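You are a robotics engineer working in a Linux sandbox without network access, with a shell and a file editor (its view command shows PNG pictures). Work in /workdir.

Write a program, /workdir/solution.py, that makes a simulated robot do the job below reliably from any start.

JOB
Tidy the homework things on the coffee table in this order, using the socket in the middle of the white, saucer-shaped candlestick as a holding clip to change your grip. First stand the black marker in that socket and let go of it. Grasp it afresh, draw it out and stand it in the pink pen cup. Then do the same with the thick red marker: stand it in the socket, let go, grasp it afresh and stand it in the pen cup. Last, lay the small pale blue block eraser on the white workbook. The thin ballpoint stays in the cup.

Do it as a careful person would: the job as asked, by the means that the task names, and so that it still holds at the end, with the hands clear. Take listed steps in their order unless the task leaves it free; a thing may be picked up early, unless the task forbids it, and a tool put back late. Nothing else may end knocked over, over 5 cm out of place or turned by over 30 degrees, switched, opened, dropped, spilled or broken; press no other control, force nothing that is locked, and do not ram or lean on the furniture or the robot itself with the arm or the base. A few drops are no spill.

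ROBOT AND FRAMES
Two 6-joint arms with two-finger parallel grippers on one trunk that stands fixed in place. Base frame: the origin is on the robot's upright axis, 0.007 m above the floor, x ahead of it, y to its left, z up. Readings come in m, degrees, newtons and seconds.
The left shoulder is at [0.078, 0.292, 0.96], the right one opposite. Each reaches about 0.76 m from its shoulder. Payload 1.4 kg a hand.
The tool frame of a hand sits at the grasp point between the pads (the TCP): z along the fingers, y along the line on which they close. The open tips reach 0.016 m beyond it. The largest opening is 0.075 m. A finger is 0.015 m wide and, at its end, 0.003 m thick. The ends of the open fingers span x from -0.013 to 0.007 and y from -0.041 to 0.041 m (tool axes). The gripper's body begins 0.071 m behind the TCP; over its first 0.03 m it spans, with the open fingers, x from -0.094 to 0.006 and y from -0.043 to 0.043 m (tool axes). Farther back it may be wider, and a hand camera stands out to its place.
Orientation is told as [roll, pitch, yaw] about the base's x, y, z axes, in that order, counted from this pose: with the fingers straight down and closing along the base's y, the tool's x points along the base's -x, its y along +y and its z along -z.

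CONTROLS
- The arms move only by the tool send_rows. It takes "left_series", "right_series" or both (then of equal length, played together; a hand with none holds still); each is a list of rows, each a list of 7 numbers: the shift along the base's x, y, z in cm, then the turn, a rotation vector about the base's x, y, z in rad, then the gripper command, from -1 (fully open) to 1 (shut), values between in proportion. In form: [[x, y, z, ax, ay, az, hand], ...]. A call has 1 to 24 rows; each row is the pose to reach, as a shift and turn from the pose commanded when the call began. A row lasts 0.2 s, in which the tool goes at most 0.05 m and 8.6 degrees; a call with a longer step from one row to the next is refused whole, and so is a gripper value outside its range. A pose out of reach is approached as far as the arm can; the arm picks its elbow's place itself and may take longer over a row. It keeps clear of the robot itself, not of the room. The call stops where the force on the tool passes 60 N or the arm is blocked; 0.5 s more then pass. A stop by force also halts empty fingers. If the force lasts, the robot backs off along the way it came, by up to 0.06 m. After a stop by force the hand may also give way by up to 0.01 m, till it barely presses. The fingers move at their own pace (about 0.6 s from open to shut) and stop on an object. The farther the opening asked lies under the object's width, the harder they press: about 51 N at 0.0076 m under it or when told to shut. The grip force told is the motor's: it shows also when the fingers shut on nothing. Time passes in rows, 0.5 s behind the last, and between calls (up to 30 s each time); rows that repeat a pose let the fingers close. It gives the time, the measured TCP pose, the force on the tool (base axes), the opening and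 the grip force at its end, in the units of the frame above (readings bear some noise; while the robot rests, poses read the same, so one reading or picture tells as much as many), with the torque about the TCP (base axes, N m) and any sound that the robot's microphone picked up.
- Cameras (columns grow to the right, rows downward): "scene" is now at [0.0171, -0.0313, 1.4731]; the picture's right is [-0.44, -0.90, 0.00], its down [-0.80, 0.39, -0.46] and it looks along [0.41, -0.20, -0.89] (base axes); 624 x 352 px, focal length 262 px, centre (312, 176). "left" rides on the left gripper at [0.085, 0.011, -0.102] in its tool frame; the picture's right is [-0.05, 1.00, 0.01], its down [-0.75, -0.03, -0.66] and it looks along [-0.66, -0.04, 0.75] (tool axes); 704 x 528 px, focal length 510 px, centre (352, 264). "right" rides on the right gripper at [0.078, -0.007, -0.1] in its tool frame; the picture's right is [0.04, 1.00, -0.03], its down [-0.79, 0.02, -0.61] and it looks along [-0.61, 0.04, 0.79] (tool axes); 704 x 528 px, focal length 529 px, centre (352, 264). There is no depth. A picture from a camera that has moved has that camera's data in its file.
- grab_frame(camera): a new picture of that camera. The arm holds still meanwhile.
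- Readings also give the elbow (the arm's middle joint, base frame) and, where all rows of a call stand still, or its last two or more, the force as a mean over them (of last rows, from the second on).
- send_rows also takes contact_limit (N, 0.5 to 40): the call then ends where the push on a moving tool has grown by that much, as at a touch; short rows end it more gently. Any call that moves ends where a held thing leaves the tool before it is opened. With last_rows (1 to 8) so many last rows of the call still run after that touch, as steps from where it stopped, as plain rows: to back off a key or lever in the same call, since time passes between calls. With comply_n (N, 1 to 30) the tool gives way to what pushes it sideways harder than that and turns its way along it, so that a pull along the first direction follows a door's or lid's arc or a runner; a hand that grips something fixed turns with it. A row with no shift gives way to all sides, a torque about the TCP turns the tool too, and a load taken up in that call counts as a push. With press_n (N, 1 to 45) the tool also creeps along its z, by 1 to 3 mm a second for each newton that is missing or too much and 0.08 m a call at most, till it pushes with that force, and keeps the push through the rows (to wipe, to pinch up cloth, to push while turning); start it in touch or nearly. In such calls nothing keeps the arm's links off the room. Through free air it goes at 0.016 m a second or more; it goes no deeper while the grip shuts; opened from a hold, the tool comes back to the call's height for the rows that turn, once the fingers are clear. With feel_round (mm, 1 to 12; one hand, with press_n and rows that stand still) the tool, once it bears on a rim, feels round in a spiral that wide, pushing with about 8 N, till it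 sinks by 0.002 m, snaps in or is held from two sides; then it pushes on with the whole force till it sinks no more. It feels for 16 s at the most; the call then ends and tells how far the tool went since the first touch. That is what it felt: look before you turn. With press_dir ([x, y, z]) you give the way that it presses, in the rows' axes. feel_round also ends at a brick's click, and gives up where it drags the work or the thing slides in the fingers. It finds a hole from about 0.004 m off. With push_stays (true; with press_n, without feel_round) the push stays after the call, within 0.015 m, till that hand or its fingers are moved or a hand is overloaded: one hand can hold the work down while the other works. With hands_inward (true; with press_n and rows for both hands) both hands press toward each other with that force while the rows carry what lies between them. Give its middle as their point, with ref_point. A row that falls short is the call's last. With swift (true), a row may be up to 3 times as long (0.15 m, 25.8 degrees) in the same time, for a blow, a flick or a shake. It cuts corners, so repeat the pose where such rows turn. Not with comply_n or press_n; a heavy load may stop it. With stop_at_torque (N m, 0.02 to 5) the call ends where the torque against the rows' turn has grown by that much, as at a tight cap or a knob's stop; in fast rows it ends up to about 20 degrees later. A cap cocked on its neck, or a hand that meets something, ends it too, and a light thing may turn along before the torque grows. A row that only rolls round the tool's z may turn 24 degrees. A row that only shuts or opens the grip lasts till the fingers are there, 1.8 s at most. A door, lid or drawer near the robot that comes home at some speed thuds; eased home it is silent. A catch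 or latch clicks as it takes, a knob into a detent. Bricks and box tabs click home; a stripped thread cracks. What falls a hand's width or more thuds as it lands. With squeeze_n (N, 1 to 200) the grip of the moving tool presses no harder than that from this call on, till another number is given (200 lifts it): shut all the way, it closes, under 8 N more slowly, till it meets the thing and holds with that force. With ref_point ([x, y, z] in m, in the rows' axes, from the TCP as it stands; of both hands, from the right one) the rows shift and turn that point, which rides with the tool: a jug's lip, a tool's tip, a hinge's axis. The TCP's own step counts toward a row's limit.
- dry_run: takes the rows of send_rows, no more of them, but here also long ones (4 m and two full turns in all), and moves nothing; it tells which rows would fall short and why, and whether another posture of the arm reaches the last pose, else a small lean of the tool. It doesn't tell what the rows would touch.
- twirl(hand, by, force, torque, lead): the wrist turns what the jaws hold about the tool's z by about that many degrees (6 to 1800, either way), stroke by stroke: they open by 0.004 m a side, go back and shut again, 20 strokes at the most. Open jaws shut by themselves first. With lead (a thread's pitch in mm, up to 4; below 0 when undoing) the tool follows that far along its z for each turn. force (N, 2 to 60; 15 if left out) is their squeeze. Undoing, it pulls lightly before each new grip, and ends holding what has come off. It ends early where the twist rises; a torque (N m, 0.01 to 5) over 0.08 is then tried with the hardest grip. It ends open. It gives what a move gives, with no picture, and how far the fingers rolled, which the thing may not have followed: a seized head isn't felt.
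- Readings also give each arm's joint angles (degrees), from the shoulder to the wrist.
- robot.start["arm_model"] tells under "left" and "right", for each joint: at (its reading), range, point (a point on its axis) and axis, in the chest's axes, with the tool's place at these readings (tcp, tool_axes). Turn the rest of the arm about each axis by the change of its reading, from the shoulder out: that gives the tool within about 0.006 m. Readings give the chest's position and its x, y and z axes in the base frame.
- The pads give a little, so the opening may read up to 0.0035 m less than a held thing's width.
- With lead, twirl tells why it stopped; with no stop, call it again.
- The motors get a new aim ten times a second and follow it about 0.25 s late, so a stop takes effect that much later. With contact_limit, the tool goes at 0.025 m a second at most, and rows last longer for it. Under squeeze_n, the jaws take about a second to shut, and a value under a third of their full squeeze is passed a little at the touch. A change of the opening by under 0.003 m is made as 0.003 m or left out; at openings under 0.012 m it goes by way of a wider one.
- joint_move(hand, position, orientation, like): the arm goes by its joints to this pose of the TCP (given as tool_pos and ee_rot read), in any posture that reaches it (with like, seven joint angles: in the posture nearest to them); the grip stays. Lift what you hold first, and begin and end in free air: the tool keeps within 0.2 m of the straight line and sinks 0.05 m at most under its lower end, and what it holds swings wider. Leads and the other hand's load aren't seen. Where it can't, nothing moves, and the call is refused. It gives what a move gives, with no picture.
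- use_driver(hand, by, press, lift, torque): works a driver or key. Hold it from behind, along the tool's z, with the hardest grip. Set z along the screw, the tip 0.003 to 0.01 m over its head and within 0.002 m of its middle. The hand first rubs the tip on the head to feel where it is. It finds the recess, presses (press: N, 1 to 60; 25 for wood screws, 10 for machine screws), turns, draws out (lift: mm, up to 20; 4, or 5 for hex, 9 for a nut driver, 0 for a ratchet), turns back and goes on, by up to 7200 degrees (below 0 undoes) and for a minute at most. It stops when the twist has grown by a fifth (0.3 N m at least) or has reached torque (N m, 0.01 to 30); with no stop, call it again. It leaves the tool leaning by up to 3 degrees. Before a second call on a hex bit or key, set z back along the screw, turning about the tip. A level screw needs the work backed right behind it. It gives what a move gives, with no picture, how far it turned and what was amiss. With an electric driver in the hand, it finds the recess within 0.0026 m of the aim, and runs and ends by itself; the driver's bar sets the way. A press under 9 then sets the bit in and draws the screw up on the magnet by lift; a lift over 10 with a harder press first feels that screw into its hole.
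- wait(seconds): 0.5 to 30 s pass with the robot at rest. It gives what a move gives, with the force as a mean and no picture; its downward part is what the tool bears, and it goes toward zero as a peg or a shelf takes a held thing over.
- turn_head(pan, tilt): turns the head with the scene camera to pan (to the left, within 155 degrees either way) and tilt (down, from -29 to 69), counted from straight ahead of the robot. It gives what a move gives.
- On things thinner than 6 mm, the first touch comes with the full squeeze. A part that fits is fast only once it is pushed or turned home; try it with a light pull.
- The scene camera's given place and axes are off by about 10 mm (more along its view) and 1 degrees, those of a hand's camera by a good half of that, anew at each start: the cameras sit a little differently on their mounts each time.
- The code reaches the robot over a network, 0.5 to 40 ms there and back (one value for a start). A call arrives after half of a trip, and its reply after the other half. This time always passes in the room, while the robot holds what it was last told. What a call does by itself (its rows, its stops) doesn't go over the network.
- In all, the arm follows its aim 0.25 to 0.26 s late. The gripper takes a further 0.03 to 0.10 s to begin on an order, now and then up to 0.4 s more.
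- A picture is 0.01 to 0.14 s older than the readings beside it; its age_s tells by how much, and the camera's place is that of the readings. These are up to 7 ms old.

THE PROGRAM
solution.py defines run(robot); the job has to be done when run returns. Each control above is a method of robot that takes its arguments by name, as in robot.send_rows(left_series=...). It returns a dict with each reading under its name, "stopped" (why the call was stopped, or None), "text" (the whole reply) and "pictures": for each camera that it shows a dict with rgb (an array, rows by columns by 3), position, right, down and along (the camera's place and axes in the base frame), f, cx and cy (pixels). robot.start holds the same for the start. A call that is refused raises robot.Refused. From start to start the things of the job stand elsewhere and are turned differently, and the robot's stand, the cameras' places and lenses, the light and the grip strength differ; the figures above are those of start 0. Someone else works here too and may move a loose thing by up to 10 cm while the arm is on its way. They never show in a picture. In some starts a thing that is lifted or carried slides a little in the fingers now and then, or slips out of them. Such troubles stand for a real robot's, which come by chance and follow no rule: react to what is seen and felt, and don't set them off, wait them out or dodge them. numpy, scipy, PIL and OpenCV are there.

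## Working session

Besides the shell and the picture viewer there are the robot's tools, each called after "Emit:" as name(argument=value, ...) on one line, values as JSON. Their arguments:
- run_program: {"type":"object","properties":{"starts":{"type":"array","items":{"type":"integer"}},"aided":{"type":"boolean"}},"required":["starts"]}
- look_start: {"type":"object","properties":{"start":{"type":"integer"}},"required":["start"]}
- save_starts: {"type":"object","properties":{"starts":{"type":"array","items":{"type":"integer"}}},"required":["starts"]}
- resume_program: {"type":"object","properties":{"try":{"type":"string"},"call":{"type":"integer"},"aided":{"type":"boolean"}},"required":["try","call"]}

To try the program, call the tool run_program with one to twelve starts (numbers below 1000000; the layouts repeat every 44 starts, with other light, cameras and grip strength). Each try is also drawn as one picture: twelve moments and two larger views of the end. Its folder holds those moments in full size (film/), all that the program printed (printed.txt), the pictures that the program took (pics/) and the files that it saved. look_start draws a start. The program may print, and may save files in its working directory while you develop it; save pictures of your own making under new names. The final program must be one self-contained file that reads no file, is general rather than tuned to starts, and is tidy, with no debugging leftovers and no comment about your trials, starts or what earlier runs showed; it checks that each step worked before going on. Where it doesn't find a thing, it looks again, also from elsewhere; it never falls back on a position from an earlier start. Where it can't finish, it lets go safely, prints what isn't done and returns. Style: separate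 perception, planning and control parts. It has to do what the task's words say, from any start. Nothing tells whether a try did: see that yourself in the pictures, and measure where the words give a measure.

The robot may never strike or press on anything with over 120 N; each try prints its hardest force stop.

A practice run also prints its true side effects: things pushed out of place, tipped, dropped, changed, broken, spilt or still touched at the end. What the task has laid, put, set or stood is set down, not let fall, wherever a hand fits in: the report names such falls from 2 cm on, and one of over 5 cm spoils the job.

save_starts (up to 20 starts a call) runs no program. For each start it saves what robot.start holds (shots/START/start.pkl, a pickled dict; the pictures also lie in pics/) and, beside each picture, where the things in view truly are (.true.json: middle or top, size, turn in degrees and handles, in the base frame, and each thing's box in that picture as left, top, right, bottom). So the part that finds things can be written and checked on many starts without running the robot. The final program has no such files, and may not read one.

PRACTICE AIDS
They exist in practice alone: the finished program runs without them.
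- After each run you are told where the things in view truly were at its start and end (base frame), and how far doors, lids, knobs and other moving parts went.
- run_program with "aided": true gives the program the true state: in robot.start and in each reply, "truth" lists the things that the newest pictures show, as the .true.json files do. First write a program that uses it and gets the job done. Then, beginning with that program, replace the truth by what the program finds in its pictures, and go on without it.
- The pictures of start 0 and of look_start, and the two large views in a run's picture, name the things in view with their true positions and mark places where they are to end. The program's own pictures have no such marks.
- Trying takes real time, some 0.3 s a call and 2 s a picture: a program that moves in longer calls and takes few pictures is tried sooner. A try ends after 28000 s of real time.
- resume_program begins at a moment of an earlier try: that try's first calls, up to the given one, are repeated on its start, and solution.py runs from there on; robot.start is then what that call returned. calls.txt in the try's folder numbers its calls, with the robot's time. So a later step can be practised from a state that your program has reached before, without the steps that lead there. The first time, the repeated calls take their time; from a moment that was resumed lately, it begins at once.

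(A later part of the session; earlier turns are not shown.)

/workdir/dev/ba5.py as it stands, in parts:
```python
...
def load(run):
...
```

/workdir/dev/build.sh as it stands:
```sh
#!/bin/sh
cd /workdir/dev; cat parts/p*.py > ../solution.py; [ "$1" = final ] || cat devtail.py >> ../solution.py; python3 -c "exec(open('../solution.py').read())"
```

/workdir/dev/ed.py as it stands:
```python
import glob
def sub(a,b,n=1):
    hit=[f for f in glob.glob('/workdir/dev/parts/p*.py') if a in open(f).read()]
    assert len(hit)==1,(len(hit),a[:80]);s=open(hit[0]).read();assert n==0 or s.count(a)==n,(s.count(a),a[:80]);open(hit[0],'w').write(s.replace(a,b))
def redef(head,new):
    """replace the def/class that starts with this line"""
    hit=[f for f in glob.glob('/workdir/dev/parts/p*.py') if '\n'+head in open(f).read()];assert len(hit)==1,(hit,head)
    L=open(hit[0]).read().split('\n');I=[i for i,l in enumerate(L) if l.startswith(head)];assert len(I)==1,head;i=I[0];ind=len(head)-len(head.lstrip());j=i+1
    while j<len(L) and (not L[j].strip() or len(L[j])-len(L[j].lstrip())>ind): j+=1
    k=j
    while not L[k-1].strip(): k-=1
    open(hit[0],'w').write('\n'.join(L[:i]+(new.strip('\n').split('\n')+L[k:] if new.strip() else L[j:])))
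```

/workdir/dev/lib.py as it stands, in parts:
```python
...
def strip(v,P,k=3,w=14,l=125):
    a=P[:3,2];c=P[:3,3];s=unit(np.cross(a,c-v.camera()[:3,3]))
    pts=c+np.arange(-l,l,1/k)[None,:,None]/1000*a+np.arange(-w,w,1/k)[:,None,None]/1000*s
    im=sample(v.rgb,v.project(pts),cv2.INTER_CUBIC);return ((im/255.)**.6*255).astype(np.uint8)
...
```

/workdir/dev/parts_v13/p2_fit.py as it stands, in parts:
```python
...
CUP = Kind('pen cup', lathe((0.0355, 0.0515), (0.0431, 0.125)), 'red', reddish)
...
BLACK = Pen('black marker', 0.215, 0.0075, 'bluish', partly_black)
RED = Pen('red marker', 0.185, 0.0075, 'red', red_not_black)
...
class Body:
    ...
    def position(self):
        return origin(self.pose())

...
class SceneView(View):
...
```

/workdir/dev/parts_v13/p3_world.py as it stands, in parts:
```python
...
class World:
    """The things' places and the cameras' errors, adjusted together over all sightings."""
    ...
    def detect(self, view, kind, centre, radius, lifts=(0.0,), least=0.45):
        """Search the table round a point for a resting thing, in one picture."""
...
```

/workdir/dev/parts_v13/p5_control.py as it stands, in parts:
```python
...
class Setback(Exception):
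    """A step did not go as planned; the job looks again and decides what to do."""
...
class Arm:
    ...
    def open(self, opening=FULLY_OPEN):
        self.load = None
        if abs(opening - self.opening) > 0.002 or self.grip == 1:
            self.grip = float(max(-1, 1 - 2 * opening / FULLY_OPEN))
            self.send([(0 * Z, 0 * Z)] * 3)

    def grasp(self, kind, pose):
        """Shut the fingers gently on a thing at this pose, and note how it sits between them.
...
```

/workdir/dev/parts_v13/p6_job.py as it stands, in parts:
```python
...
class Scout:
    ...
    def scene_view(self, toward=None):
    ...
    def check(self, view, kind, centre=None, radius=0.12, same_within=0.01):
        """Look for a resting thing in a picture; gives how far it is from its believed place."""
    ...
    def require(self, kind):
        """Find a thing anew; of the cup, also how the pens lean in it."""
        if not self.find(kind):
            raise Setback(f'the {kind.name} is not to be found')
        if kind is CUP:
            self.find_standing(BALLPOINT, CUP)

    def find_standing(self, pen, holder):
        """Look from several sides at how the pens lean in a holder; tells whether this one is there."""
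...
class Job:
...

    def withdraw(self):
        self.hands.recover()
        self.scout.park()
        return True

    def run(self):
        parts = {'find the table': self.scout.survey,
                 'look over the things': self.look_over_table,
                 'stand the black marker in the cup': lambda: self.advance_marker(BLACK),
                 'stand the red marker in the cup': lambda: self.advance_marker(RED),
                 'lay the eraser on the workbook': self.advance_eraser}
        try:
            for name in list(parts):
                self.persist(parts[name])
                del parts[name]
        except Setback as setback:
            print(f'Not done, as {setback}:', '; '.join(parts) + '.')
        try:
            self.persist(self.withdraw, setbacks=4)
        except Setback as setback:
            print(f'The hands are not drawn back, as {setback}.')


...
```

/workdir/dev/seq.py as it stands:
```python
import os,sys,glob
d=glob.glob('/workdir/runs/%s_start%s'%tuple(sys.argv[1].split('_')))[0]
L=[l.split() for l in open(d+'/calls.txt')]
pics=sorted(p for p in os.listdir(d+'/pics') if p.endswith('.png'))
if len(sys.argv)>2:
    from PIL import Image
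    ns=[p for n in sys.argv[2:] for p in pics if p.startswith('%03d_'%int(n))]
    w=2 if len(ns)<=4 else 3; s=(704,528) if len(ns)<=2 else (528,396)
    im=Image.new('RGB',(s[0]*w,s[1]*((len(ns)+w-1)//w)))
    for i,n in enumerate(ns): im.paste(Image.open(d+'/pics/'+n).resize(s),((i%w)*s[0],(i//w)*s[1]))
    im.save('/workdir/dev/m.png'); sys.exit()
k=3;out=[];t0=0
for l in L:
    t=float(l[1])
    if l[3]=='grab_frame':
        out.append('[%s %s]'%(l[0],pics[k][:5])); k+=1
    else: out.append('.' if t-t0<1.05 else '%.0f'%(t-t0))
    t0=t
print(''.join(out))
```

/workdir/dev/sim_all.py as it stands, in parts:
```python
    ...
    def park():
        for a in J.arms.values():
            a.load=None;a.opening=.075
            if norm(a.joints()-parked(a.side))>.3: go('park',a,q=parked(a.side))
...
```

View /workdir/dev/m.png

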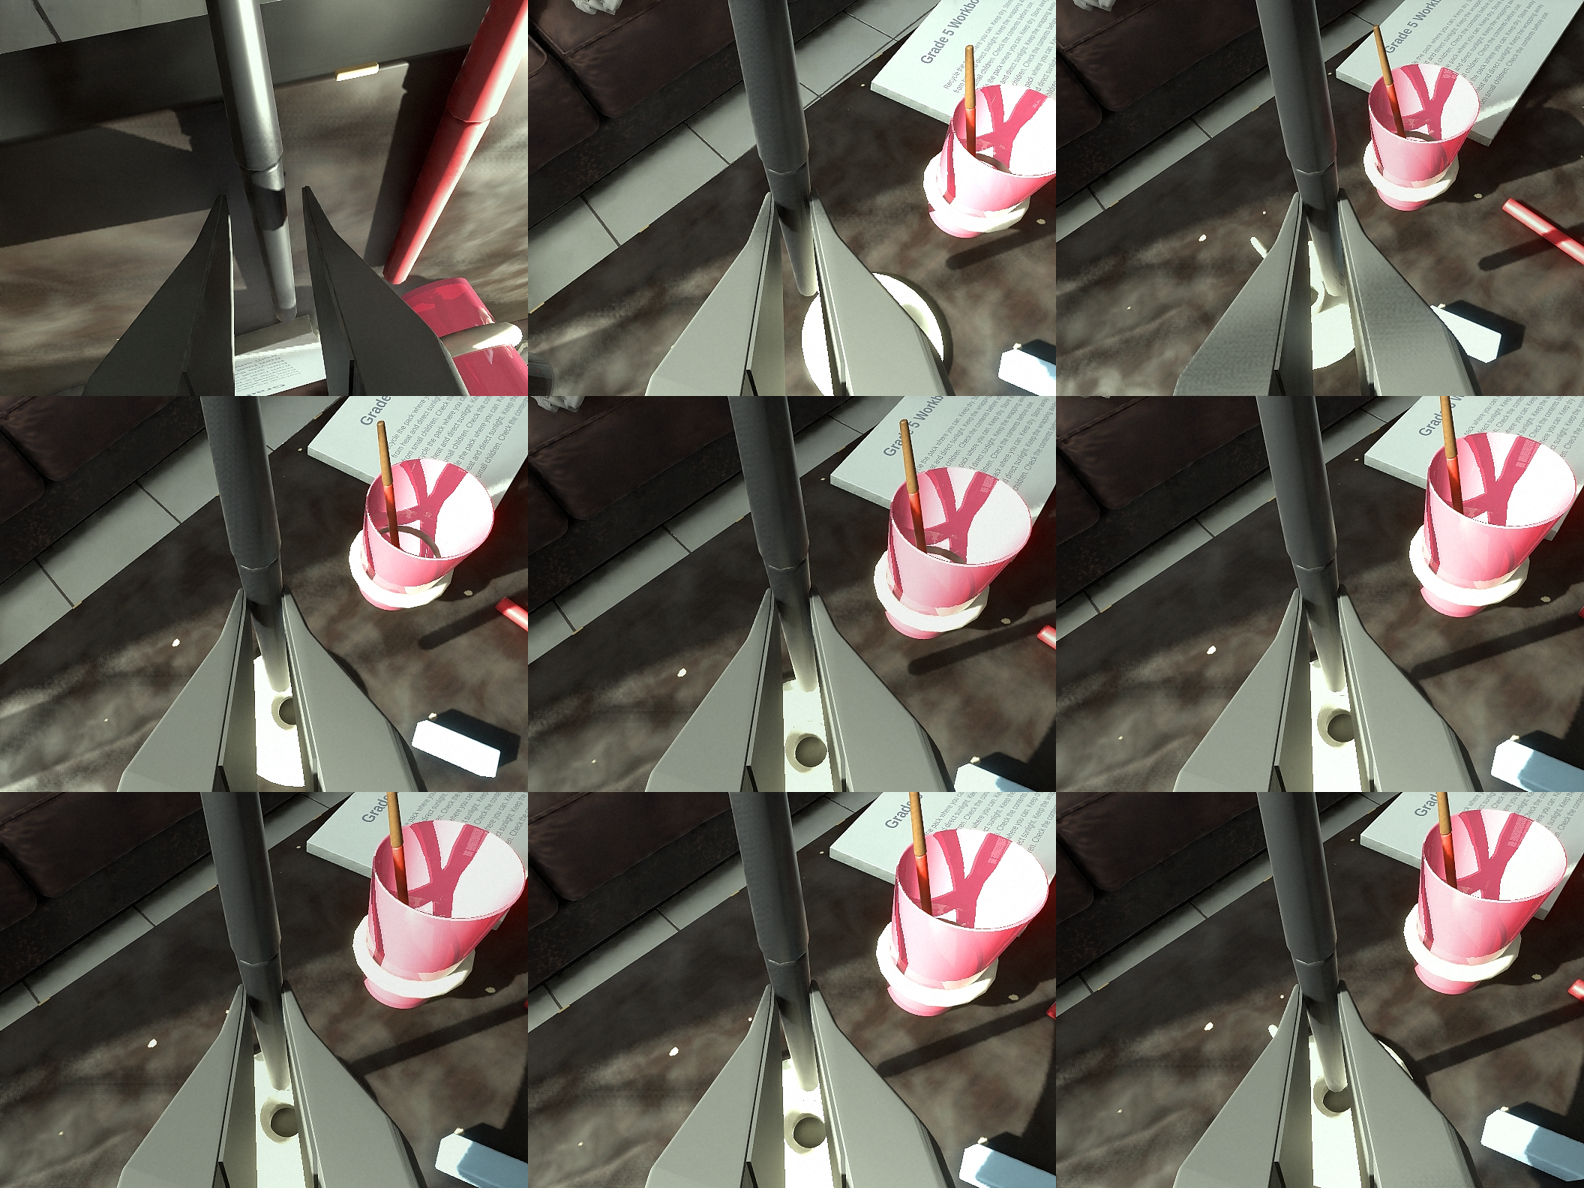

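```bash
cd /workdir/dev && cat > e36.py <<'E'
from ed import *
sub('''    def withdraw(self):
''','''    def review(self):
        """See that the cup still stands where it was filled; if in doubt, look for the markers in it."""
        scout = self.scout
        scout.park()
        if not scout.check(scout.scene_view(self.world.last_place[CUP]), CUP, radius=0.05) < 0.015:
            scout.require(CUP)
            for pen in (BLACK, RED):
                if not scout.find_standing(pen, CUP):
                    raise Setback(f'the {pen.name} is no longer seen in the cup')
        return True

    def withdraw(self):
''')
sub("""'lay the eraser on the workbook': self.advance_eraser}""","""'lay the eraser on the workbook': self.advance_eraser,
                 'leave the markers standing in the cup': self.review}""")
E
python3 e36.py; cat > t_rev.py <<'E'
from sim_e import *
import json
from PIL import Image
def sv(f,W):
    j=json.load(open(f[:-3]+'json'));j['rgb']=np.array(Image.open(f).convert('RGB'));return SceneView(j,W.scene_mount)
for run,c,zt in(('062_start6381',[.427,-.066],.441),('063_start6381',[.427,-.066],.441),('038_start4657',None,0),('063_start6374',[.439,.253],.442),('061_start6374',[.439,.253],.442)):
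    if c is None: continue
    for f in sorted(glob.glob('/workdir/runs/%s/pics/*scene.png'%run))[1:]:
        W=World();W.table.error.value[0]=zt-.43;v=sv(f,W);d=W.detect(v,CUP,np.r_[c,zt],.05)
        print(run,f[-13:],d and (round(d.score,2),(d.position()-np.r_[c,zt])*1e3))
E
python3 t_rev.py
```

```text
062_start6381 005_scene.png (np.float64(0.77), array([ -2.4, -14.5,  -0.3]))
062_start6381 616_scene.png None
063_start6381 005_scene.png (np.float64(0.79), array([ -1.4, -13.2,  -0.3]))
063_start6381 031_scene.png (np.float64(0.79), array([ -3.3, -13.3,  -0.3]))
063_start6381 528_scene.png (np.float64(0.78), array([ -3.5, -13.6,  -0.3]))
063_start6374 007_scene.png (np.float64(0.74), array([ 10.3, -17.4,  -0.3]))
063_start6374 033_scene.png (np.float64(0.68), array([ 13.7, -12.8,  -0.2]))
063_start6374 341_scene.png None
061_start6374 007_scene.png (np.float64(0.74), array([  8.8, -17.3,  -0.2]))
061_start6374 033_scene.png (np.float64(0.7), array([ 14.4, -12.5,  -0.1]))
061_start6374 554_scene.png None
```

```bash
cd /workdir/dev && ./build.sh final && python3 lint.py; cp ../solution.py final_v14.py; rm -rf parts_v14; cp -r parts parts_v14; md5sum ../solution.py; diff final_v13.py final_v14.py
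```

```text
local reddish b
local any_colour g
local any_colour b
default never given linearise step
default never given cup_stances count
local pose view
default never given deliver attempts
2376 lines; >110: 14 max 117
f20e6c35946864092fe977f507041901  ../solution.py
1153a1154,1156
> WELL_CLEAR = 0.055  # clearance wanted on the way from one place to another
> JOINT_LEVERS = np.array([0.5, 0.5, 0.4, 0.25, 0.2, 0.12])  # roughly how far each joint moves the hand
> RAISING = np.array([0, -35, 25, 10, 0, 0]) * DEG  # a change of the joints that lifts the hand
1212a1216,1233
>     def rate(self, paths):
>         """For paths through joint waypoints: cost, least clearance, and how much room lacks at the worst spot.
> 
>         The room that is wanted tapers toward what the two ends have.
>         """
>         q = np.linspace(paths[:, :-1], paths[:, 1:], 15, axis=2).reshape(len(paths), -1, 6)
>         clearance, margin, hand = self.clearance(q), self.linkage.margin(q), origin(self.linkage.tool(q))
>         room = np.minimum(clearance, WELL_CLEAR + 10 * np.minimum(margin, 0))
>         wanted = np.min([room[0, end] + 0.3 * norm(hand - hand[0, end]) for end in (0, -1)], 0)
>         lack = (np.minimum(wanted, WELL_CLEAR) - room).max(1)
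>         tight = np.maximum(WELL_CLEAR - clearance, 0) / 0.02
>         strained = np.maximum(0.004 - margin, 0) / 0.002
>         flattened = hand * [1, 1, 0.6]
>         astray = np.maximum(segment_distance(flattened, *flattened[0, [0, -1]]) - self.leeway, 0) / 0.03
>         steps = norm(np.gradient(q, axis=1) * JOINT_LEVERS)
>         cost = (steps * (1 + tight ** 4 + strained ** 2 + astray ** 2)).sum(1) + (lack / 0.012) ** 3
>         return cost, clearance.min(1), lack
> 
1216,1232c1237,1250
<         for count, spread in ((1, 0), (120, 1.0), (60, 0.4), (60, 0.2)):
<             paths = np.repeat(best[None], count, 0)
<             if spread == 1.0:
<                 paths[1:, 1:3] = start + times(RANDOM.uniform([0, 0.6], [0.4, 1], (count - 1, 2)), goal - start)
<                 paths[1:, 1:3] += times(RANDOM.uniform(0, 1, (count - 1, 2)), np.array([0, -35, 25, 10, 0, 0]) * DEG)
<             noise = RANDOM.normal(0, np.array([5, 7, 9, 9, 6, 6]) * DEG, (count - 1, 2, 6))
<             paths[1:, 1:3] += spread * noise * RANDOM.uniform(0.1, 1, (count - 1, 1, 1))
<             q = np.linspace(paths[:, :-1], paths[:, 1:], 10, axis=2).reshape(count, -1, 6)
<             steps = norm(np.gradient(q, axis=1) * [0.5, 0.5, 0.4, 0.25, 0.2, 0.12])
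<             clearance = self.clearance(q)
<             tight = np.maximum(0.055 - clearance, 0) / 0.02
<             strained = np.maximum(0.004 - self.linkage.margin(q), 0) / 0.002
<             hand = origin(self.linkage.tool(q))
<             astray = np.maximum(segment_distance(hand, hand[0, 0], hand[0, -1]) - self.leeway, 0) / 0.03
<             cost = (steps * (1 + tight ** 4 + strained ** 2 + astray ** 2)).sum(1)
<             best, least = paths[cost.argmin()], clearance[cost.argmin()].min()
<             if count == 1 and cost[0] < 1.1 * steps.sum():
---
>         (cost,), (least,), _ = self.rate(best[None])
>         if cost < 1.1 * norm((goal - start) * JOINT_LEVERS):
>             return best[1:], least
>         for _ in range(4):
>             for count, spread in ((120, 1.0), (60, 0.4), (60, 0.2)):
>                 paths = np.repeat(best[None], count + 1, 0)
>                 if spread == 1.0:
>                     paths[1:, 1:3] = start + times(RANDOM.uniform([0, 0.6], [0.4, 1], (count, 2)), goal - start)
>                     paths[1:, 1:3] += times(RANDOM.uniform(0, 1, (count, 2)), RAISING)
>                 noise = RANDOM.normal(0, np.array([5, 7, 9, 9, 6, 6]) * DEG, (count, 2, 6))
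>                 paths[1:, 1:3] += spread * noise * RANDOM.uniform(0.1, 1, (count, 1, 1))
>                 costs, leasts, lacks = self.rate(paths)
>                 best, least, lack = (values[costs.argmin()] for values in (paths, leasts, lacks))
>             if lack < 0.01:
2320a2339,2349
>     def review(self):
>         """See that the cup still stands where it was filled; if in doubt, look for the markers in it."""
>         scout = self.scout
>         scout.park()
>         if not scout.check(scout.scene_view(self.world.last_place[CUP]), CUP, radius=0.05) < 0.015:
>             scout.require(CUP)
>             for pen in (BLACK, RED):
>                 if not scout.find_standing(pen, CUP):
>                     raise Setback(f'the {pen.name} is no longer seen in the cup')
>         return True
> 
2331c2360,2361
<                  'lay the eraser on the workbook': self.advance_eraser}
---
>                  'lay the eraser on the workbook': self.advance_eraser,
>                  'leave the markers standing in the cup': self.review}
```

Emit:
run_program(starts=[6425,6462,6435,6436,6438,6439,6440,6441,6442])

```text
start 6425: the program ran to its end; ended at 693 s after 397 calls; force stops 0; side effects: none; picture: runs/064_start6425/film.png
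truly, at the start (base frame, m): marker middle [0.292, -0.146, 0.448], turned -84.0 degrees; white candlestick top [0.416, 0.093, 0.446], turned 16.0 degrees; marker middle [0.277, -0.124, 0.448], turned -84.0 degrees; eraser middle [0.321, 0.049, 0.453], turned -20.0 degrees; workbook middle [0.541, -0.413, 0.448], turned 17.0 degrees; ballpoint pen middle [0.43, -0.046, 0.527], turned -11.0 degrees; pen cup middle [0.427, -0.066, 0.503], turned -11.0 degrees; enamel candlestick middle [0.428, 0.097, 0.458], turned 16.0 degrees; coffee table middle [0.436, -0.039, 0.221], turned -86.0 degrees
truly, at the end (base frame, m): marker middle [0.442, -0.041, 0.55], turned 167.0 degrees; white candlestick top [0.417, 0.093, 0.446], turned 16.0 degrees; pen cup top [0.427, -0.066, 0.445], turned -11.0 degrees; marker middle [0.418, -0.06, 0.537], turned -88.0 degrees; eraser middle [0.542, -0.413, 0.467], turned -93.0 degrees; workbook middle [0.541, -0.413, 0.448], turned 17.0 degrees

start 6462: the program ran to its end; ended at 967 s after 573 calls; force stops 0; side effects: none; picture: runs/064_start6462/film.png
truly, at the start (base frame, m): marker middle [0.273, 0.122, 0.449], turned -85.0 degrees; white candlestick top [0.406, 0.411, 0.447], turned 5.0 degrees; marker middle [0.263, 0.19, 0.449], turned -85.0 degrees; eraser middle [0.301, 0.33, 0.454], turned 116.0 degrees; workbook middle [0.553, 0.031, 0.449], turned -76.0 degrees; enamel candlestick middle [0.418, 0.412, 0.459], turned 5.0 degrees; ballpoint pen middle [0.458, 0.255, 0.528], turned -86.0 degrees; pen cup middle [0.439, 0.253, 0.504], turned -85.0 degrees; coffee table middle [0.425, 0.272, 0.22], turned -87.0 degrees; glass middle [0.563, 0.669, 0.507], turned -85.0 degrees
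truly, at the end (base frame, m): marker middle [0.416, 0.247, 0.547], turned 22.0 degrees; white candlestick top [0.456, 0.409, 0.447], turned 35.0 degrees; marker middle [0.44, 0.265, 0.538], turned 15.0 degrees; eraser middle [0.555, 0.035, 0.468], turned 54.0 degrees; workbook middle [0.554, 0.031, 0.449], turned -76.0 degrees; enamel candlestick middle [0.466, 0.416, 0.459], turned 35.0 degrees; ballpoint pen middle [0.458, 0.256, 0.528], turned -87.0 degrees; glass middle [0.563, 0.669, 0.507], turned -85.0 degrees; pen cup middle [0.439, 0.253, 0.504], turned -85.0 degrees
Trying again: the candlestick is not seen where it was.
Trying again: the black marker is not to be found.
Trying again: the fingers did not get down beside the black marker.
Trying again: the black marker is not seen where it was.
Trying again: the black marker is not seen where it was.
Trying again: the candlestick is not seen where it was.

start 6435: the program ran to its end; ended at 478 s after 297 calls; force stops 0; side effects: none; picture: runs/064_start6435/film.png
truly, at the start (base frame, m): marker middle [0.287, 0.137, 0.457], turned -86.0 degrees; white candlestick top [0.415, 0.38, 0.454], turned 4.0 degrees; marker middle [0.273, 0.16, 0.457], turned -86.0 degrees; eraser middle [0.35, 0.259, 0.463], turned 112.0 degrees; workbook middle [0.47, -0.068, 0.456], turned -172.0 degrees; enamel candlestick middle [0.428, 0.381, 0.467], turned 4.0 degrees; ballpoint pen middle [0.467, 0.225, 0.536], turned -86.0 degrees; pen cup middle [0.448, 0.222, 0.512], turned -86.0 degrees; coffee table middle [0.434, 0.241, 0.229], turned -87.0 degrees; glass middle [0.573, 0.636, 0.514], turned -86.0 degrees
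truly, at the end (base frame, m): marker middle [0.446, 0.236, 0.561], turned 70.0 degrees; white candlestick top [0.417, 0.379, 0.454], turned 4.0 degrees; marker middle [0.461, 0.2, 0.545], turned -7.0 degrees; eraser middle [0.473, -0.073, 0.477], turned 58.0 degrees; workbook middle [0.47, -0.068, 0.456], turned -172.0 degrees; enamel candlestick middle [0.429, 0.38, 0.467], turned 4.0 degrees; glass middle [0.573, 0.636, 0.514], turned -86.0 degrees
Trying again: the black marker is not seen where it was.

start 6436: the program ran to its end; ended at 600 s after 344 calls; force stops 0; side effects: none; picture: runs/064_start6436/film.png
truly, at the start (base frame, m): marker middle [0.332, -0.032, 0.43], turned -84.0 degrees; white candlestick top [0.45, 0.21, 0.428], turned 6.0 degrees; marker middle [0.331, -0.056, 0.43], turned -84.0 degrees; eraser middle [0.27, 0.144, 0.436], turned 57.0 degrees; workbook middle [0.587, -0.269, 0.43], turned -15.0 degrees; ballpoint pen middle [0.455, 0.041, 0.509], turned 72.0 degrees; pen cup middle [0.474, 0.036, 0.485], turned 73.0 degrees; enamel candlestick middle [0.463, 0.211, 0.44], turned 6.0 degrees; coffee table middle [0.473, 0.071, 0.209], turned -85.0 degrees; glass middle [0.597, 0.458, 0.488], turned -84.0 degrees
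truly, at the end (base frame, m): marker middle [0.486, 0.062, 0.533], turned -174.0 degrees; white candlestick top [0.451, 0.208, 0.428], turned 6.0 degrees; marker middle [0.466, 0.026, 0.519], turned -1.0 degrees; eraser middle [0.591, -0.268, 0.45], turned -85.0 degrees; workbook middle [0.587, -0.269, 0.43], turned -15.0 degrees

start 6438: the program ran to its end; ended at 590 s after 352 calls; force stops 0; side effects: none; picture: runs/064_start6438/film.png
truly, at the start (base frame, m): marker middle [0.373, -0.021, 0.446], turned -96.0 degrees; white candlestick top [0.54, 0.192, 0.444], turned -6.0 degrees; pen cup top [0.544, 0.016, 0.442], turned 129.0 degrees; marker middle [0.363, 0.002, 0.446], turned -96.0 degrees; eraser middle [0.418, 0.163, 0.451], turned -81.0 degrees; workbook middle [0.601, -0.212, 0.445], turned 94.0 degrees; ballpoint pen middle [0.529, 0.003, 0.525], turned 128.0 degrees; enamel candlestick middle [0.552, 0.191, 0.456], turned -6.0 degrees; pen cup middle [0.544, 0.016, 0.501], turned 129.0 degrees; glass middle [0.737, 0.407, 0.503], turned -96.0 degrees; coffee table middle [0.533, 0.052, 0.223], turned -98.0 degrees
truly, at the end (base frame, m): marker middle [0.52, 0.0, 0.549], turned 36.0 degrees; white candlestick top [0.541, 0.191, 0.444], turned -6.0 degrees; pen cup top [0.544, 0.016, 0.442], turned 129.0 degrees; marker middle [0.548, 0.024, 0.535], turned -83.0 degrees; eraser middle [0.604, -0.212, 0.465], turned 103.0 degrees; workbook middle [0.601, -0.212, 0.445], turned 94.0 degrees

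start 6439: the program ran to its end; ended at 474 s after 293 calls; force stops 0; side effects: none; picture: runs/064_start6439/film.png
truly, at the start (base frame, m): marker middle [0.317, 0.121, 0.432], turned -95.0 degrees; white candlestick top [0.475, 0.333, 0.43], turned -5.0 degrees; marker middle [0.311, 0.096, 0.432], turned -95.0 degrees; eraser middle [0.315, 0.303, 0.438], turned 179.0 degrees; workbook middle [0.532, -0.05, 0.431], turned -89.0 degrees; ballpoint pen middle [0.502, 0.171, 0.511], turned -95.0 degrees; pen cup middle [0.482, 0.172, 0.487], turned -95.0 degrees; enamel candlestick middle [0.487, 0.332, 0.442], turned -5.0 degrees; coffee table middle [0.472, 0.193, 0.216], turned -96.0 degrees
truly, at the end (base frame, m): marker middle [0.51, 0.166, 0.534], turned -51.0 degrees; white candlestick top [0.474, 0.333, 0.43], turned -5.0 degrees; marker middle [0.476, 0.165, 0.521], turned -45.0 degrees; eraser middle [0.511, 0.006, 0.452], turned 60.0 degrees; workbook middle [0.533, -0.051, 0.431], turned -89.0 degrees

start 6440: the program ran to its end; ended at 741 s after 450 calls; force stops 0; side effects: none; picture: runs/064_start6440/film.png
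truly, at the start (base frame, m): marker middle [0.417, -0.069, 0.426], turned -90.0 degrees; white candlestick top [0.562, 0.157, 0.424], turned 0.0 degrees; marker middle [0.413, -0.093, 0.426], turned -90.0 degrees; eraser middle [0.407, 0.115, 0.431], turned 87.0 degrees; workbook middle [0.614, -0.288, 0.425], turned -171.0 degrees; ballpoint pen middle [0.563, -0.002, 0.505], turned 43.0 degrees; pen cup middle [0.577, -0.016, 0.481], turned 44.0 degrees; enamel candlestick middle [0.574, 0.157, 0.436], turned 0.0 degrees; coffee table middle [0.568, 0.017, 0.206], turned -92.0 degrees
truly, at the end (base frame, m): marker middle [0.588, -0.009, 0.53], turned 106.0 degrees; white candlestick top [0.569, 0.156, 0.424], turned 0.0 degrees; eraser middle [0.621, -0.286, 0.445], turned -81.0 degrees; workbook middle [0.614, -0.288, 0.425], turned -171.0 degrees
Trying again: the red marker is not seen where it was.

start 6441: the program ran to its end; ended at 741 s after 434 calls; force stops 0; side effects: none; picture: runs/064_start6441/film.png
truly, at the start (base frame, m): marker middle [0.271, -0.114, 0.433], turned -94.0 degrees; white candlestick top [0.427, 0.103, 0.43], turned -4.0 degrees; marker middle [0.266, -0.138, 0.433], turned -94.0 degrees; eraser middle [0.29, -0.009, 0.438], turned -13.0 degrees; workbook middle [0.465, -0.359, 0.432], turned 18.0 degrees; ballpoint pen middle [0.419, -0.027, 0.512], turned 71.0 degrees; pen cup middle [0.438, -0.032, 0.488], turned 72.0 degrees; enamel candlestick middle [0.44, 0.102, 0.443], turned -4.0 degrees; coffee table middle [0.426, -0.037, 0.214], turned -95.0 degrees; glass middle [0.612, 0.318, 0.49], turned -94.0 degrees
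truly, at the end (base frame, m): marker middle [0.425, -0.023, 0.537], turned 62.0 degrees; white candlestick top [0.429, 0.103, 0.43], turned -4.0 degrees; marker middle [0.447, -0.01, 0.521], turned 127.0 degrees; eraser middle [0.465, -0.357, 0.452], turned -52.0 degrees; workbook middle [0.465, -0.359, 0.432], turned 18.0 degrees
Trying again: the black marker is not seen where it was.

start 6442: the program ran to its end; ended at 630 s after 367 calls; force stops 0; side effects: none; picture: runs/064_start6442/film.png
truly, at the start (base frame, m): marker middle [0.397, -0.055, 0.437], turned -90.0 degrees; white candlestick top [0.544, 0.175, 0.435], turned 0.0 degrees; marker middle [0.385, -0.032, 0.437], turned -90.0 degrees; eraser middle [0.347, 0.036, 0.442], turned -177.0 degrees; workbook middle [0.657, -0.333, 0.437], turned -85.0 degrees; ballpoint pen middle [0.565, -0.002, 0.516], turned -128.0 degrees; pen cup middle [0.549, 0.01, 0.492], turned -127.0 degrees; enamel candlestick middle [0.556, 0.175, 0.447], turned 0.0 degrees; coffee table middle [0.551, 0.035, 0.211], turned -92.0 degrees
truly, at the end (base frame, m): marker middle [0.525, 0.012, 0.536], turned 159.0 degrees; white candlestick top [0.546, 0.174, 0.435], turned 0.0 degrees; pen cup top [0.549, 0.01, 0.434], turned -127.0 degrees; marker middle [0.56, 0.016, 0.526], turned 117.0 degrees; eraser middle [0.612, -0.336, 0.456], turned 105.0 degrees; workbook middle [0.657, -0.333, 0.437], turned -85.0 degrees
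Trying again: the red marker is not seen where it was.
```

```bash
cd /workdir/dev && python3 seq.py 064_6462
```

```text
4512[5 006_s]5[7 008_l]62[10 012_l]4[12 015_l]63[15 019_l]5[17 022_l]61[20 026_l]5[22 029_l]51[25 033_s]5[27 035_l]5[29 038_l]5[31 041_l]3[33 043_l]3[35 046_l]4[37 048_l]6[39 051_l]5[41 054_l]21111.....[52 067_l]31263[58 075_l]2[60 077_l]2[62 079_l]2[64 082_l]31[67 085_l]41[70 089_l]411.......1....2234[90 112_l]4[92 114_l]5[94 117_l]3[96 119_l]3[98 121_l]3[100 124_l]13[103 127_l]4[105 129_l]4[107 132_l]3[109 134_l]4[111 136_l]2[113 138_l]6[115 141_l]7[117 143_l]6[119 146_l]5[121 148_l]6[123 150_l]62[126 154_l]4[128 156_l]4[130 158_l]4[132 161_l]4[134 163_l]5[136 165_l]3[138 167_l]4[140 170_l]62[143 173_l]6[145 175_l]5[147 178_l]3[149 180_l]102[152 183_l]11111....[162 194_l]3126311...1224[177 210_l]6[179 213_l]6.[182 216_l]3[184 218_l]73[187 222_l]11111....124[200 235_l]6[202 238_l]7.[205 241_l]4[207 243_l]5[209 245_l]21111...[218 255_l]214[222 259_l]6[224 261_l]73[227 265_l]11111....[237 275_l]31265[243 282_l]2[245 284_l]2[247 286_l]2[249 288_l]31[252 291_l]53[255 294_l]63[258 298_l]64[261 301_l]2[263 303_l]2[265 305_l]3[267 307_l]31[270 310_l]51[273 314_l]511.......1.......2232[296 338_l]4[298 340_l]6[300 342_l]2[302 344_l]3[304 346_l]4[306 348_l]22113111124[318 361_l]2[320 363_l]2[322 365_l]211..................1212[348 392_l]4[350 394_l]82[353 397_l]10[355 400_l]11111.....[366 411_l]312411........1215[385 431_l]6[387 433_l]11111.....[398 444_l]312651[405 452_l]2[407 454_l]2[409 456_l]3[411 458_l]31[414 461_l]41[417 464_l]511......1......21[436 484_l]111.....2211[449 497_l]11.....21[459 507_l]11......1......2224[479 528_l]4[481 530_l]4[483 532_l]3[485 534_l]4[487 536_l]6[489 538_l]22113111122[501 551_l]2[503 553_l]2[505 555_l]211.............1...1222[530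 580_l]5[532 582_l]7[534 585_l]63[537 588_l]61[540 591_l]21111....31263[555 606_s]21.....1215[567 618_l]2[569 620_l]52.[573 624_s]
```

```bash
cd /workdir/dev && python3 seq.py 064_6462 67 75 79 82 85 89 112 114 178
```

```text
(no output)
```

View /workdir/dev/m.png

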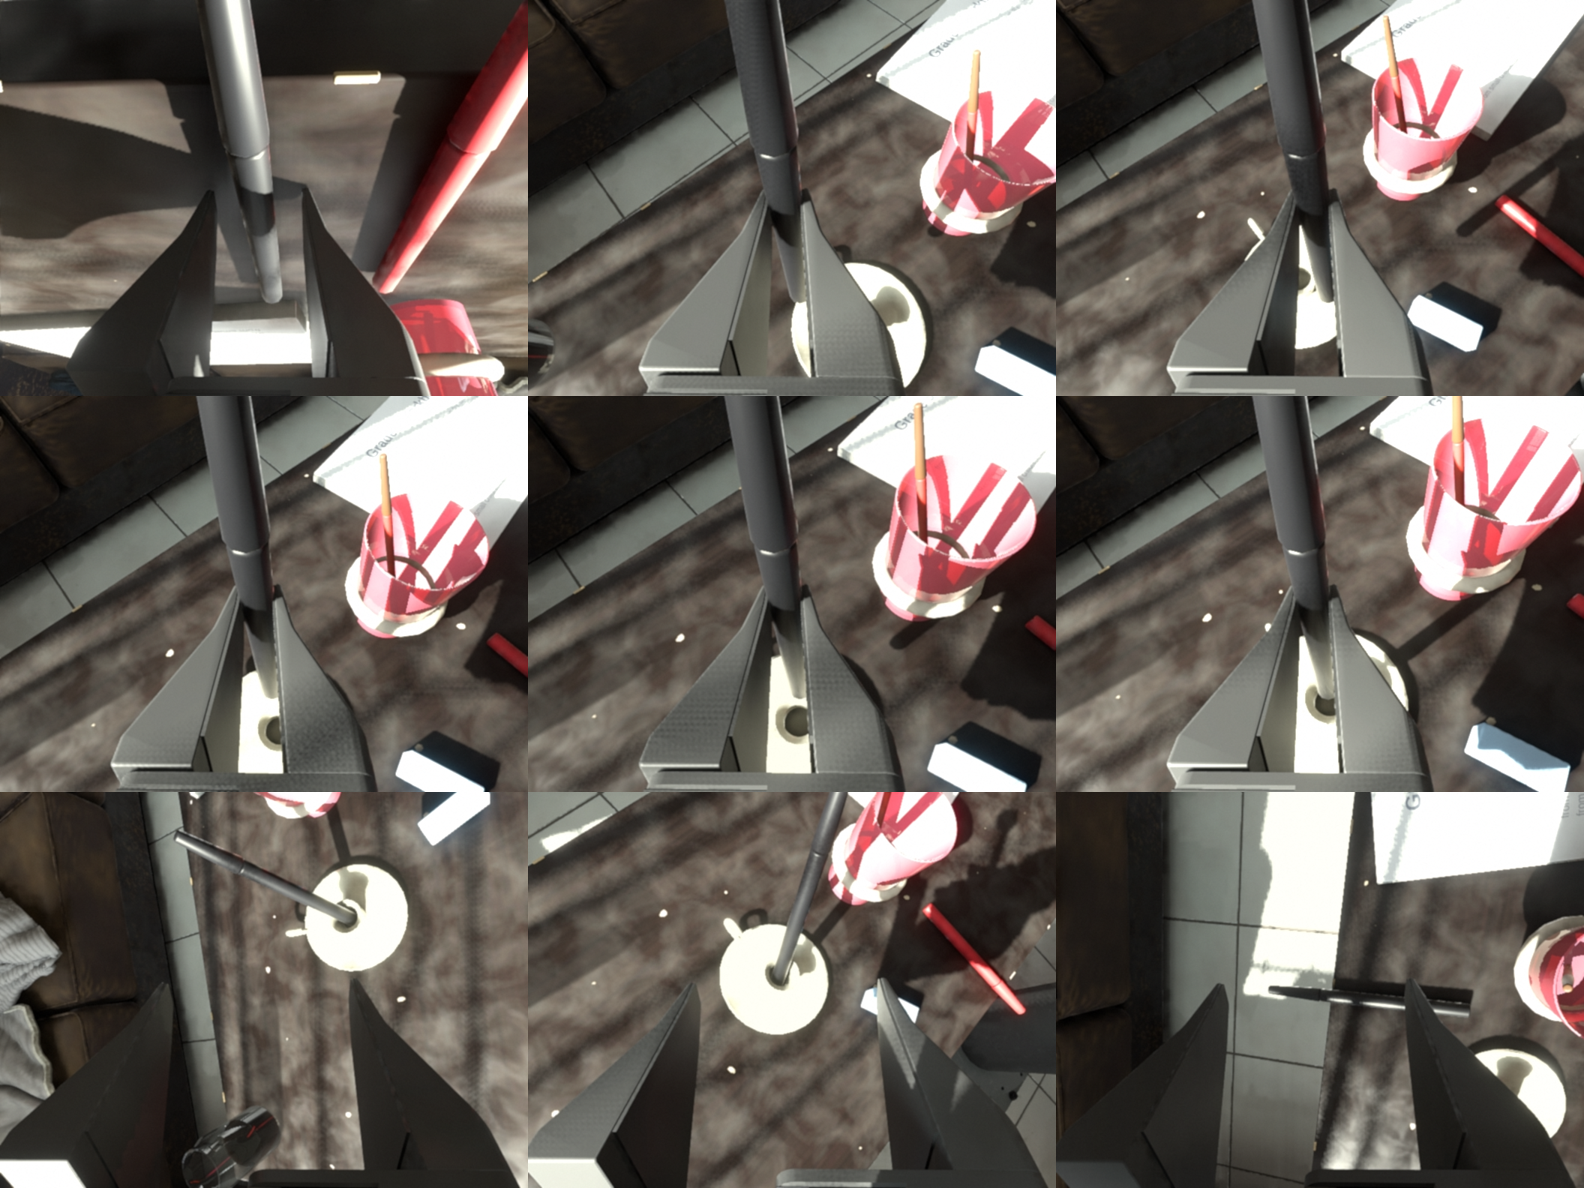

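```bash
cd /workdir/dev && python3 seq.py 064_6462 117 119 121 124 127 129 132 134 136; sed -n 96,108p ../runs/064_start6462/calls.txt
```

```text
96 178.1 s grab_frame
97 181.2 s send_rows
98 181.2 s grab_frame
99 184.4 s send_rows
100 184.5 s grab_frame
101 185.9 s send_rows
102 189.2 s send_rows
103 189.2 s grab_frame
104 192.7 s send_rows
105 192.7 s grab_frame
106 197.2 s send_rows
107 197.2 s grab_frame
108 200.0 s send_rows
```

View /workdir/dev/m.png

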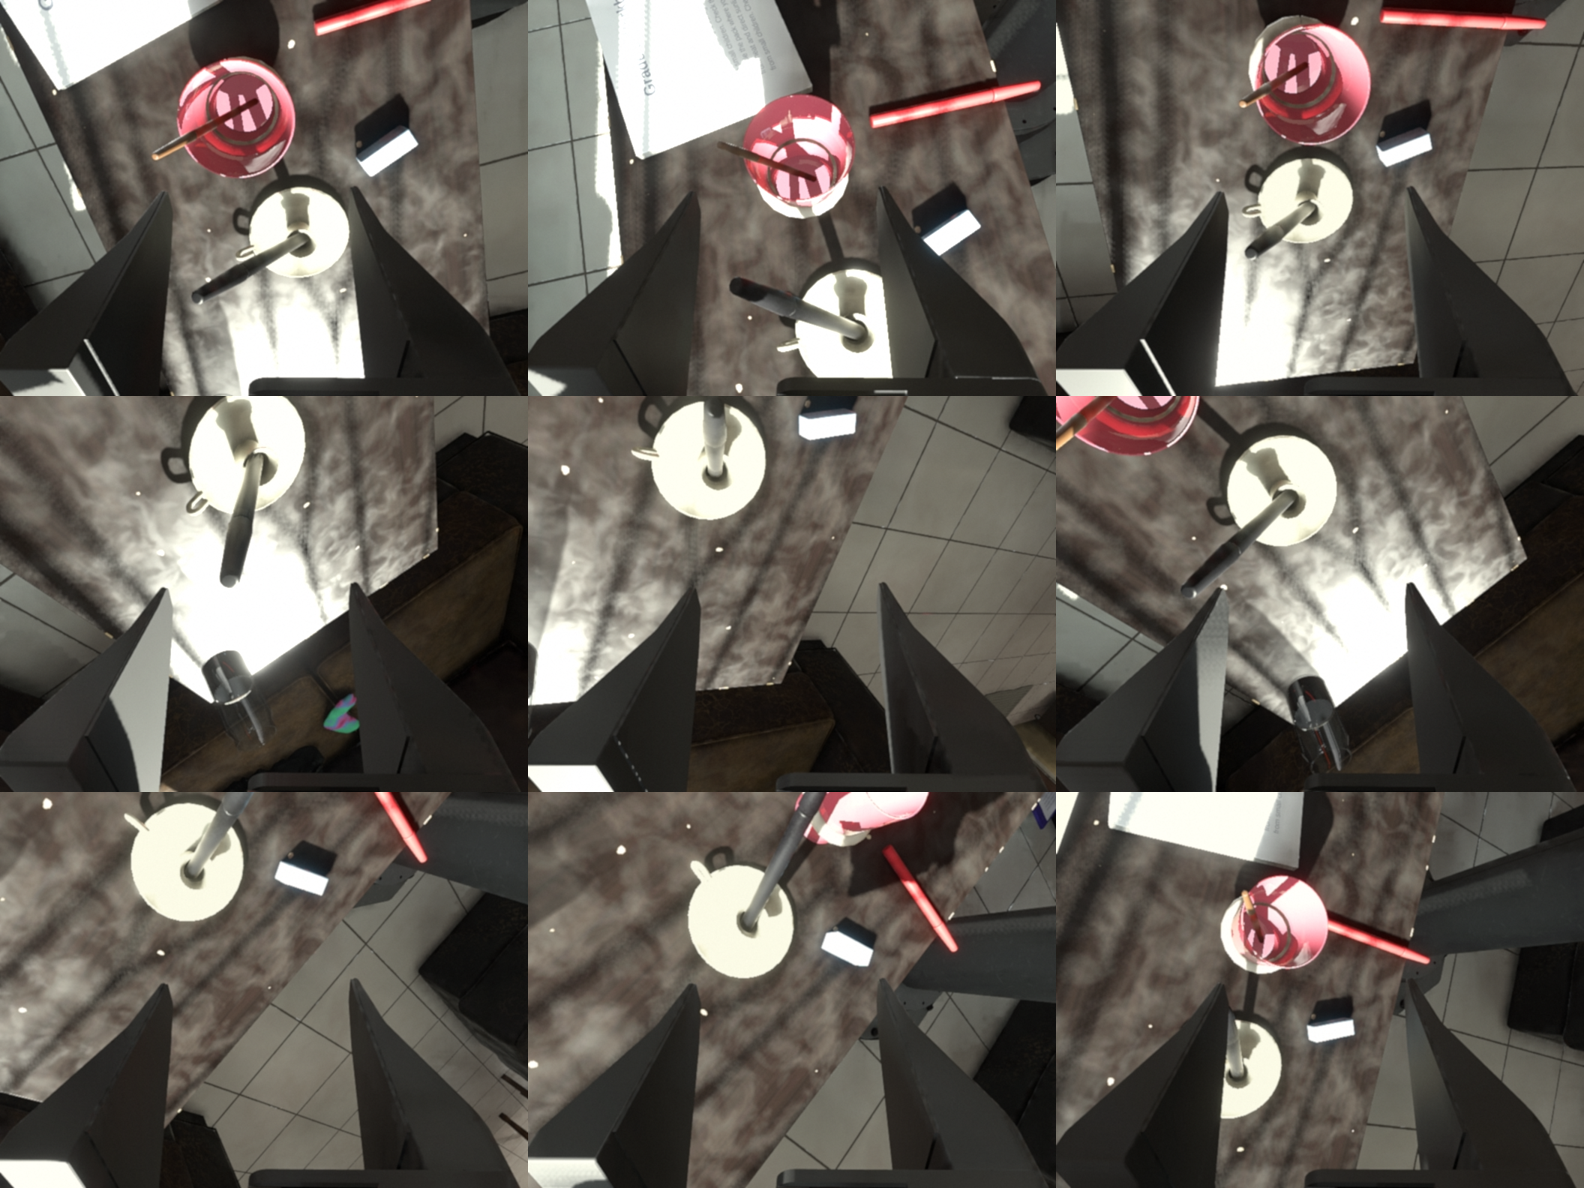

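```bash
cd /workdir/dev && grep "check(candle\|grasp(\|!!" ../runs/063_start6374/trace.txt | sed 's/  */ /g' | tr '\n' ';'; python3 seq.py 064_6462 138 141 143 146 148 150 154 156 158 161 163 165 && python3 - <<'E'
from PIL import Image
im=Image.open('/workdir/dev/m.png');im.resize((im.width*2//3,im.height*2//3)).save('/workdir/dev/m.png')
E
```

```text
 37 advance_marker(black marker) !! the black marker is not seen where it was; 63 grasp(left black marker);101 check(candlestick) -> 0.0026;103 check(candlestick) -> 0.0018;109 plan_regrasp(black marker) -> 0.0119 left;111 check(candlestick) -> 0.0025;115 grasp(left black marker);168 grasp(left red marker);204 advance_marker(red marker) !! the candlestick is not seen where it was;206 check(candlestick) -> 0.0043;208 check(candlestick) -> 0.0045;214 plan_regrasp(red marker) -> 0.0116 left;217 check(candlestick) -> 0.0172;219 check(candlestick) -> 0.0107;221 check(candlestick) -> 0.0086;227 plan_regrasp(red marker) -> 0.0112 left;230 check(candlestick) -> 0.0148;234 grasp(left red marker);295 grasp(left eraser);
```

View /workdir/dev/m.png

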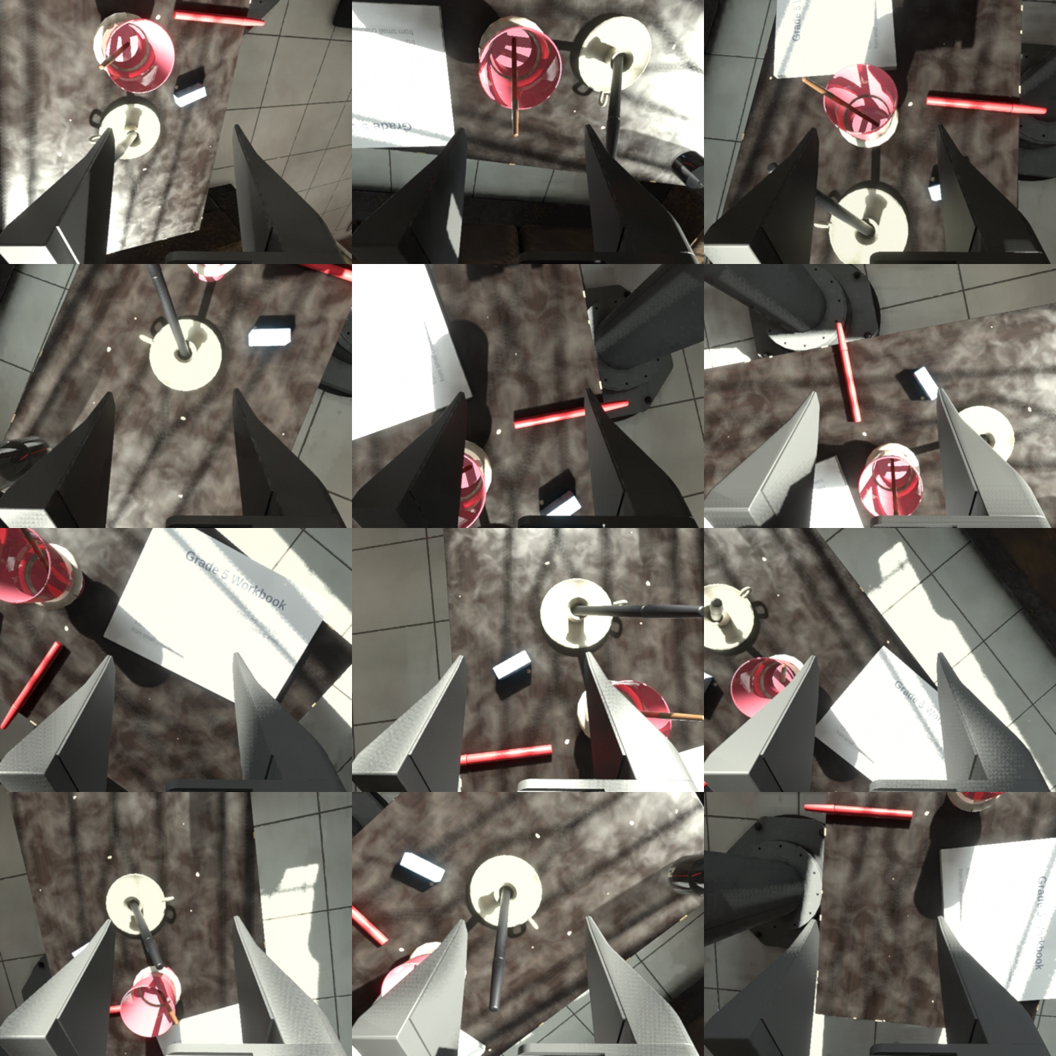

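```bash
cd /workdir/dev && python3 - <<'E'
import glob,re,numpy as np
G=[];F=[]
for f in sorted(glob.glob('../runs/*/trace.txt')):
    if int(f.split('/')[2][:3])<20: continue
    L=open(f).read().split('\n')
    for i,l in enumerate(L):
        if 'plan_regrasp' in l:
            g=t=None
            for m in L[i+1:i+40]:
                if 'grasp(' in m or 'advance_marker' in m: break
                if 'check(candlestick)' in m: g=float(m.split('->')[1])
                if 'track_pen' in m: t=m.split('->')[1].strip()
            G.append((f.split('/')[2],g,t))
        if 'find_standing(' in l and 'candlestick' in l: F.append((f.split('/')[2],l.split('->')[-1].strip()))
g=np.array([x[1] for x in G if x[1] is not None]);print(len(G),len(g),np.nanquantile(g,[.5,.9,.97]))
print([x for x in G if x[1] is not None and not x[1]<.007]);print('track false',sum(x[2]=='False' for x in G),'of',sum(x[2] is not None for x in G))
print(len(F),[x for x in F if x[1]!='True'])
E
grep -n '^ACROSS\|^LENGTHWISE\|^SHIFT_FINELY\|^PITCH' parts/*.py
```

```text
178 136 [0.0012  0.00325 0.01097]
[('025_start1922', 0.0104, None), ('025_start1922', 0.011, 'True'), ('025_start1922', 0.0085, 'True'), ('037_start4430', 0.0126, None), ('037_start4430', 0.0131, 'False'), ('063_start6374', 0.0172, None), ('063_start6374', 0.0148, 'False')]
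track false 15 of 175
225 [('022_start621', 'False'), ('025_start2060', 'False'), ('025_start2060', 'False'), ('025_start2060', 'False'), ('037_start4430', 'False'), ('050_start4883', 'False'), ('050_start5026', 'False'), ('050_start5035', 'False'), ('050_start5035', 'False')]
parts/p2b_pens.py:107:ACROSS = {ASIDE: (0.009, 0.0006), VEER: (3 * DEG, 0.5 * DEG)}
parts/p2b_pens.py:108:ACROSS_FINELY = {ASIDE: (0.0015, 0.00025), VEER: (1.25 * DEG, 0.25 * DEG)}
parts/p2b_pens.py:109:LENGTHWISE = {SLIDE: (0.09, 0.001)}
parts/p2b_pens.py:110:SHIFT_FINELY = {SINK: (0.002, 0.001), ASIDE: (0.001, 0.0005), SLIDE: (0.004, 0.0005)}
parts/p2b_pens.py:111:PITCH_FINELY = {SINK: (0.003, 0.0005), PITCH: (2 * DEG, 0.25 * DEG)}
```

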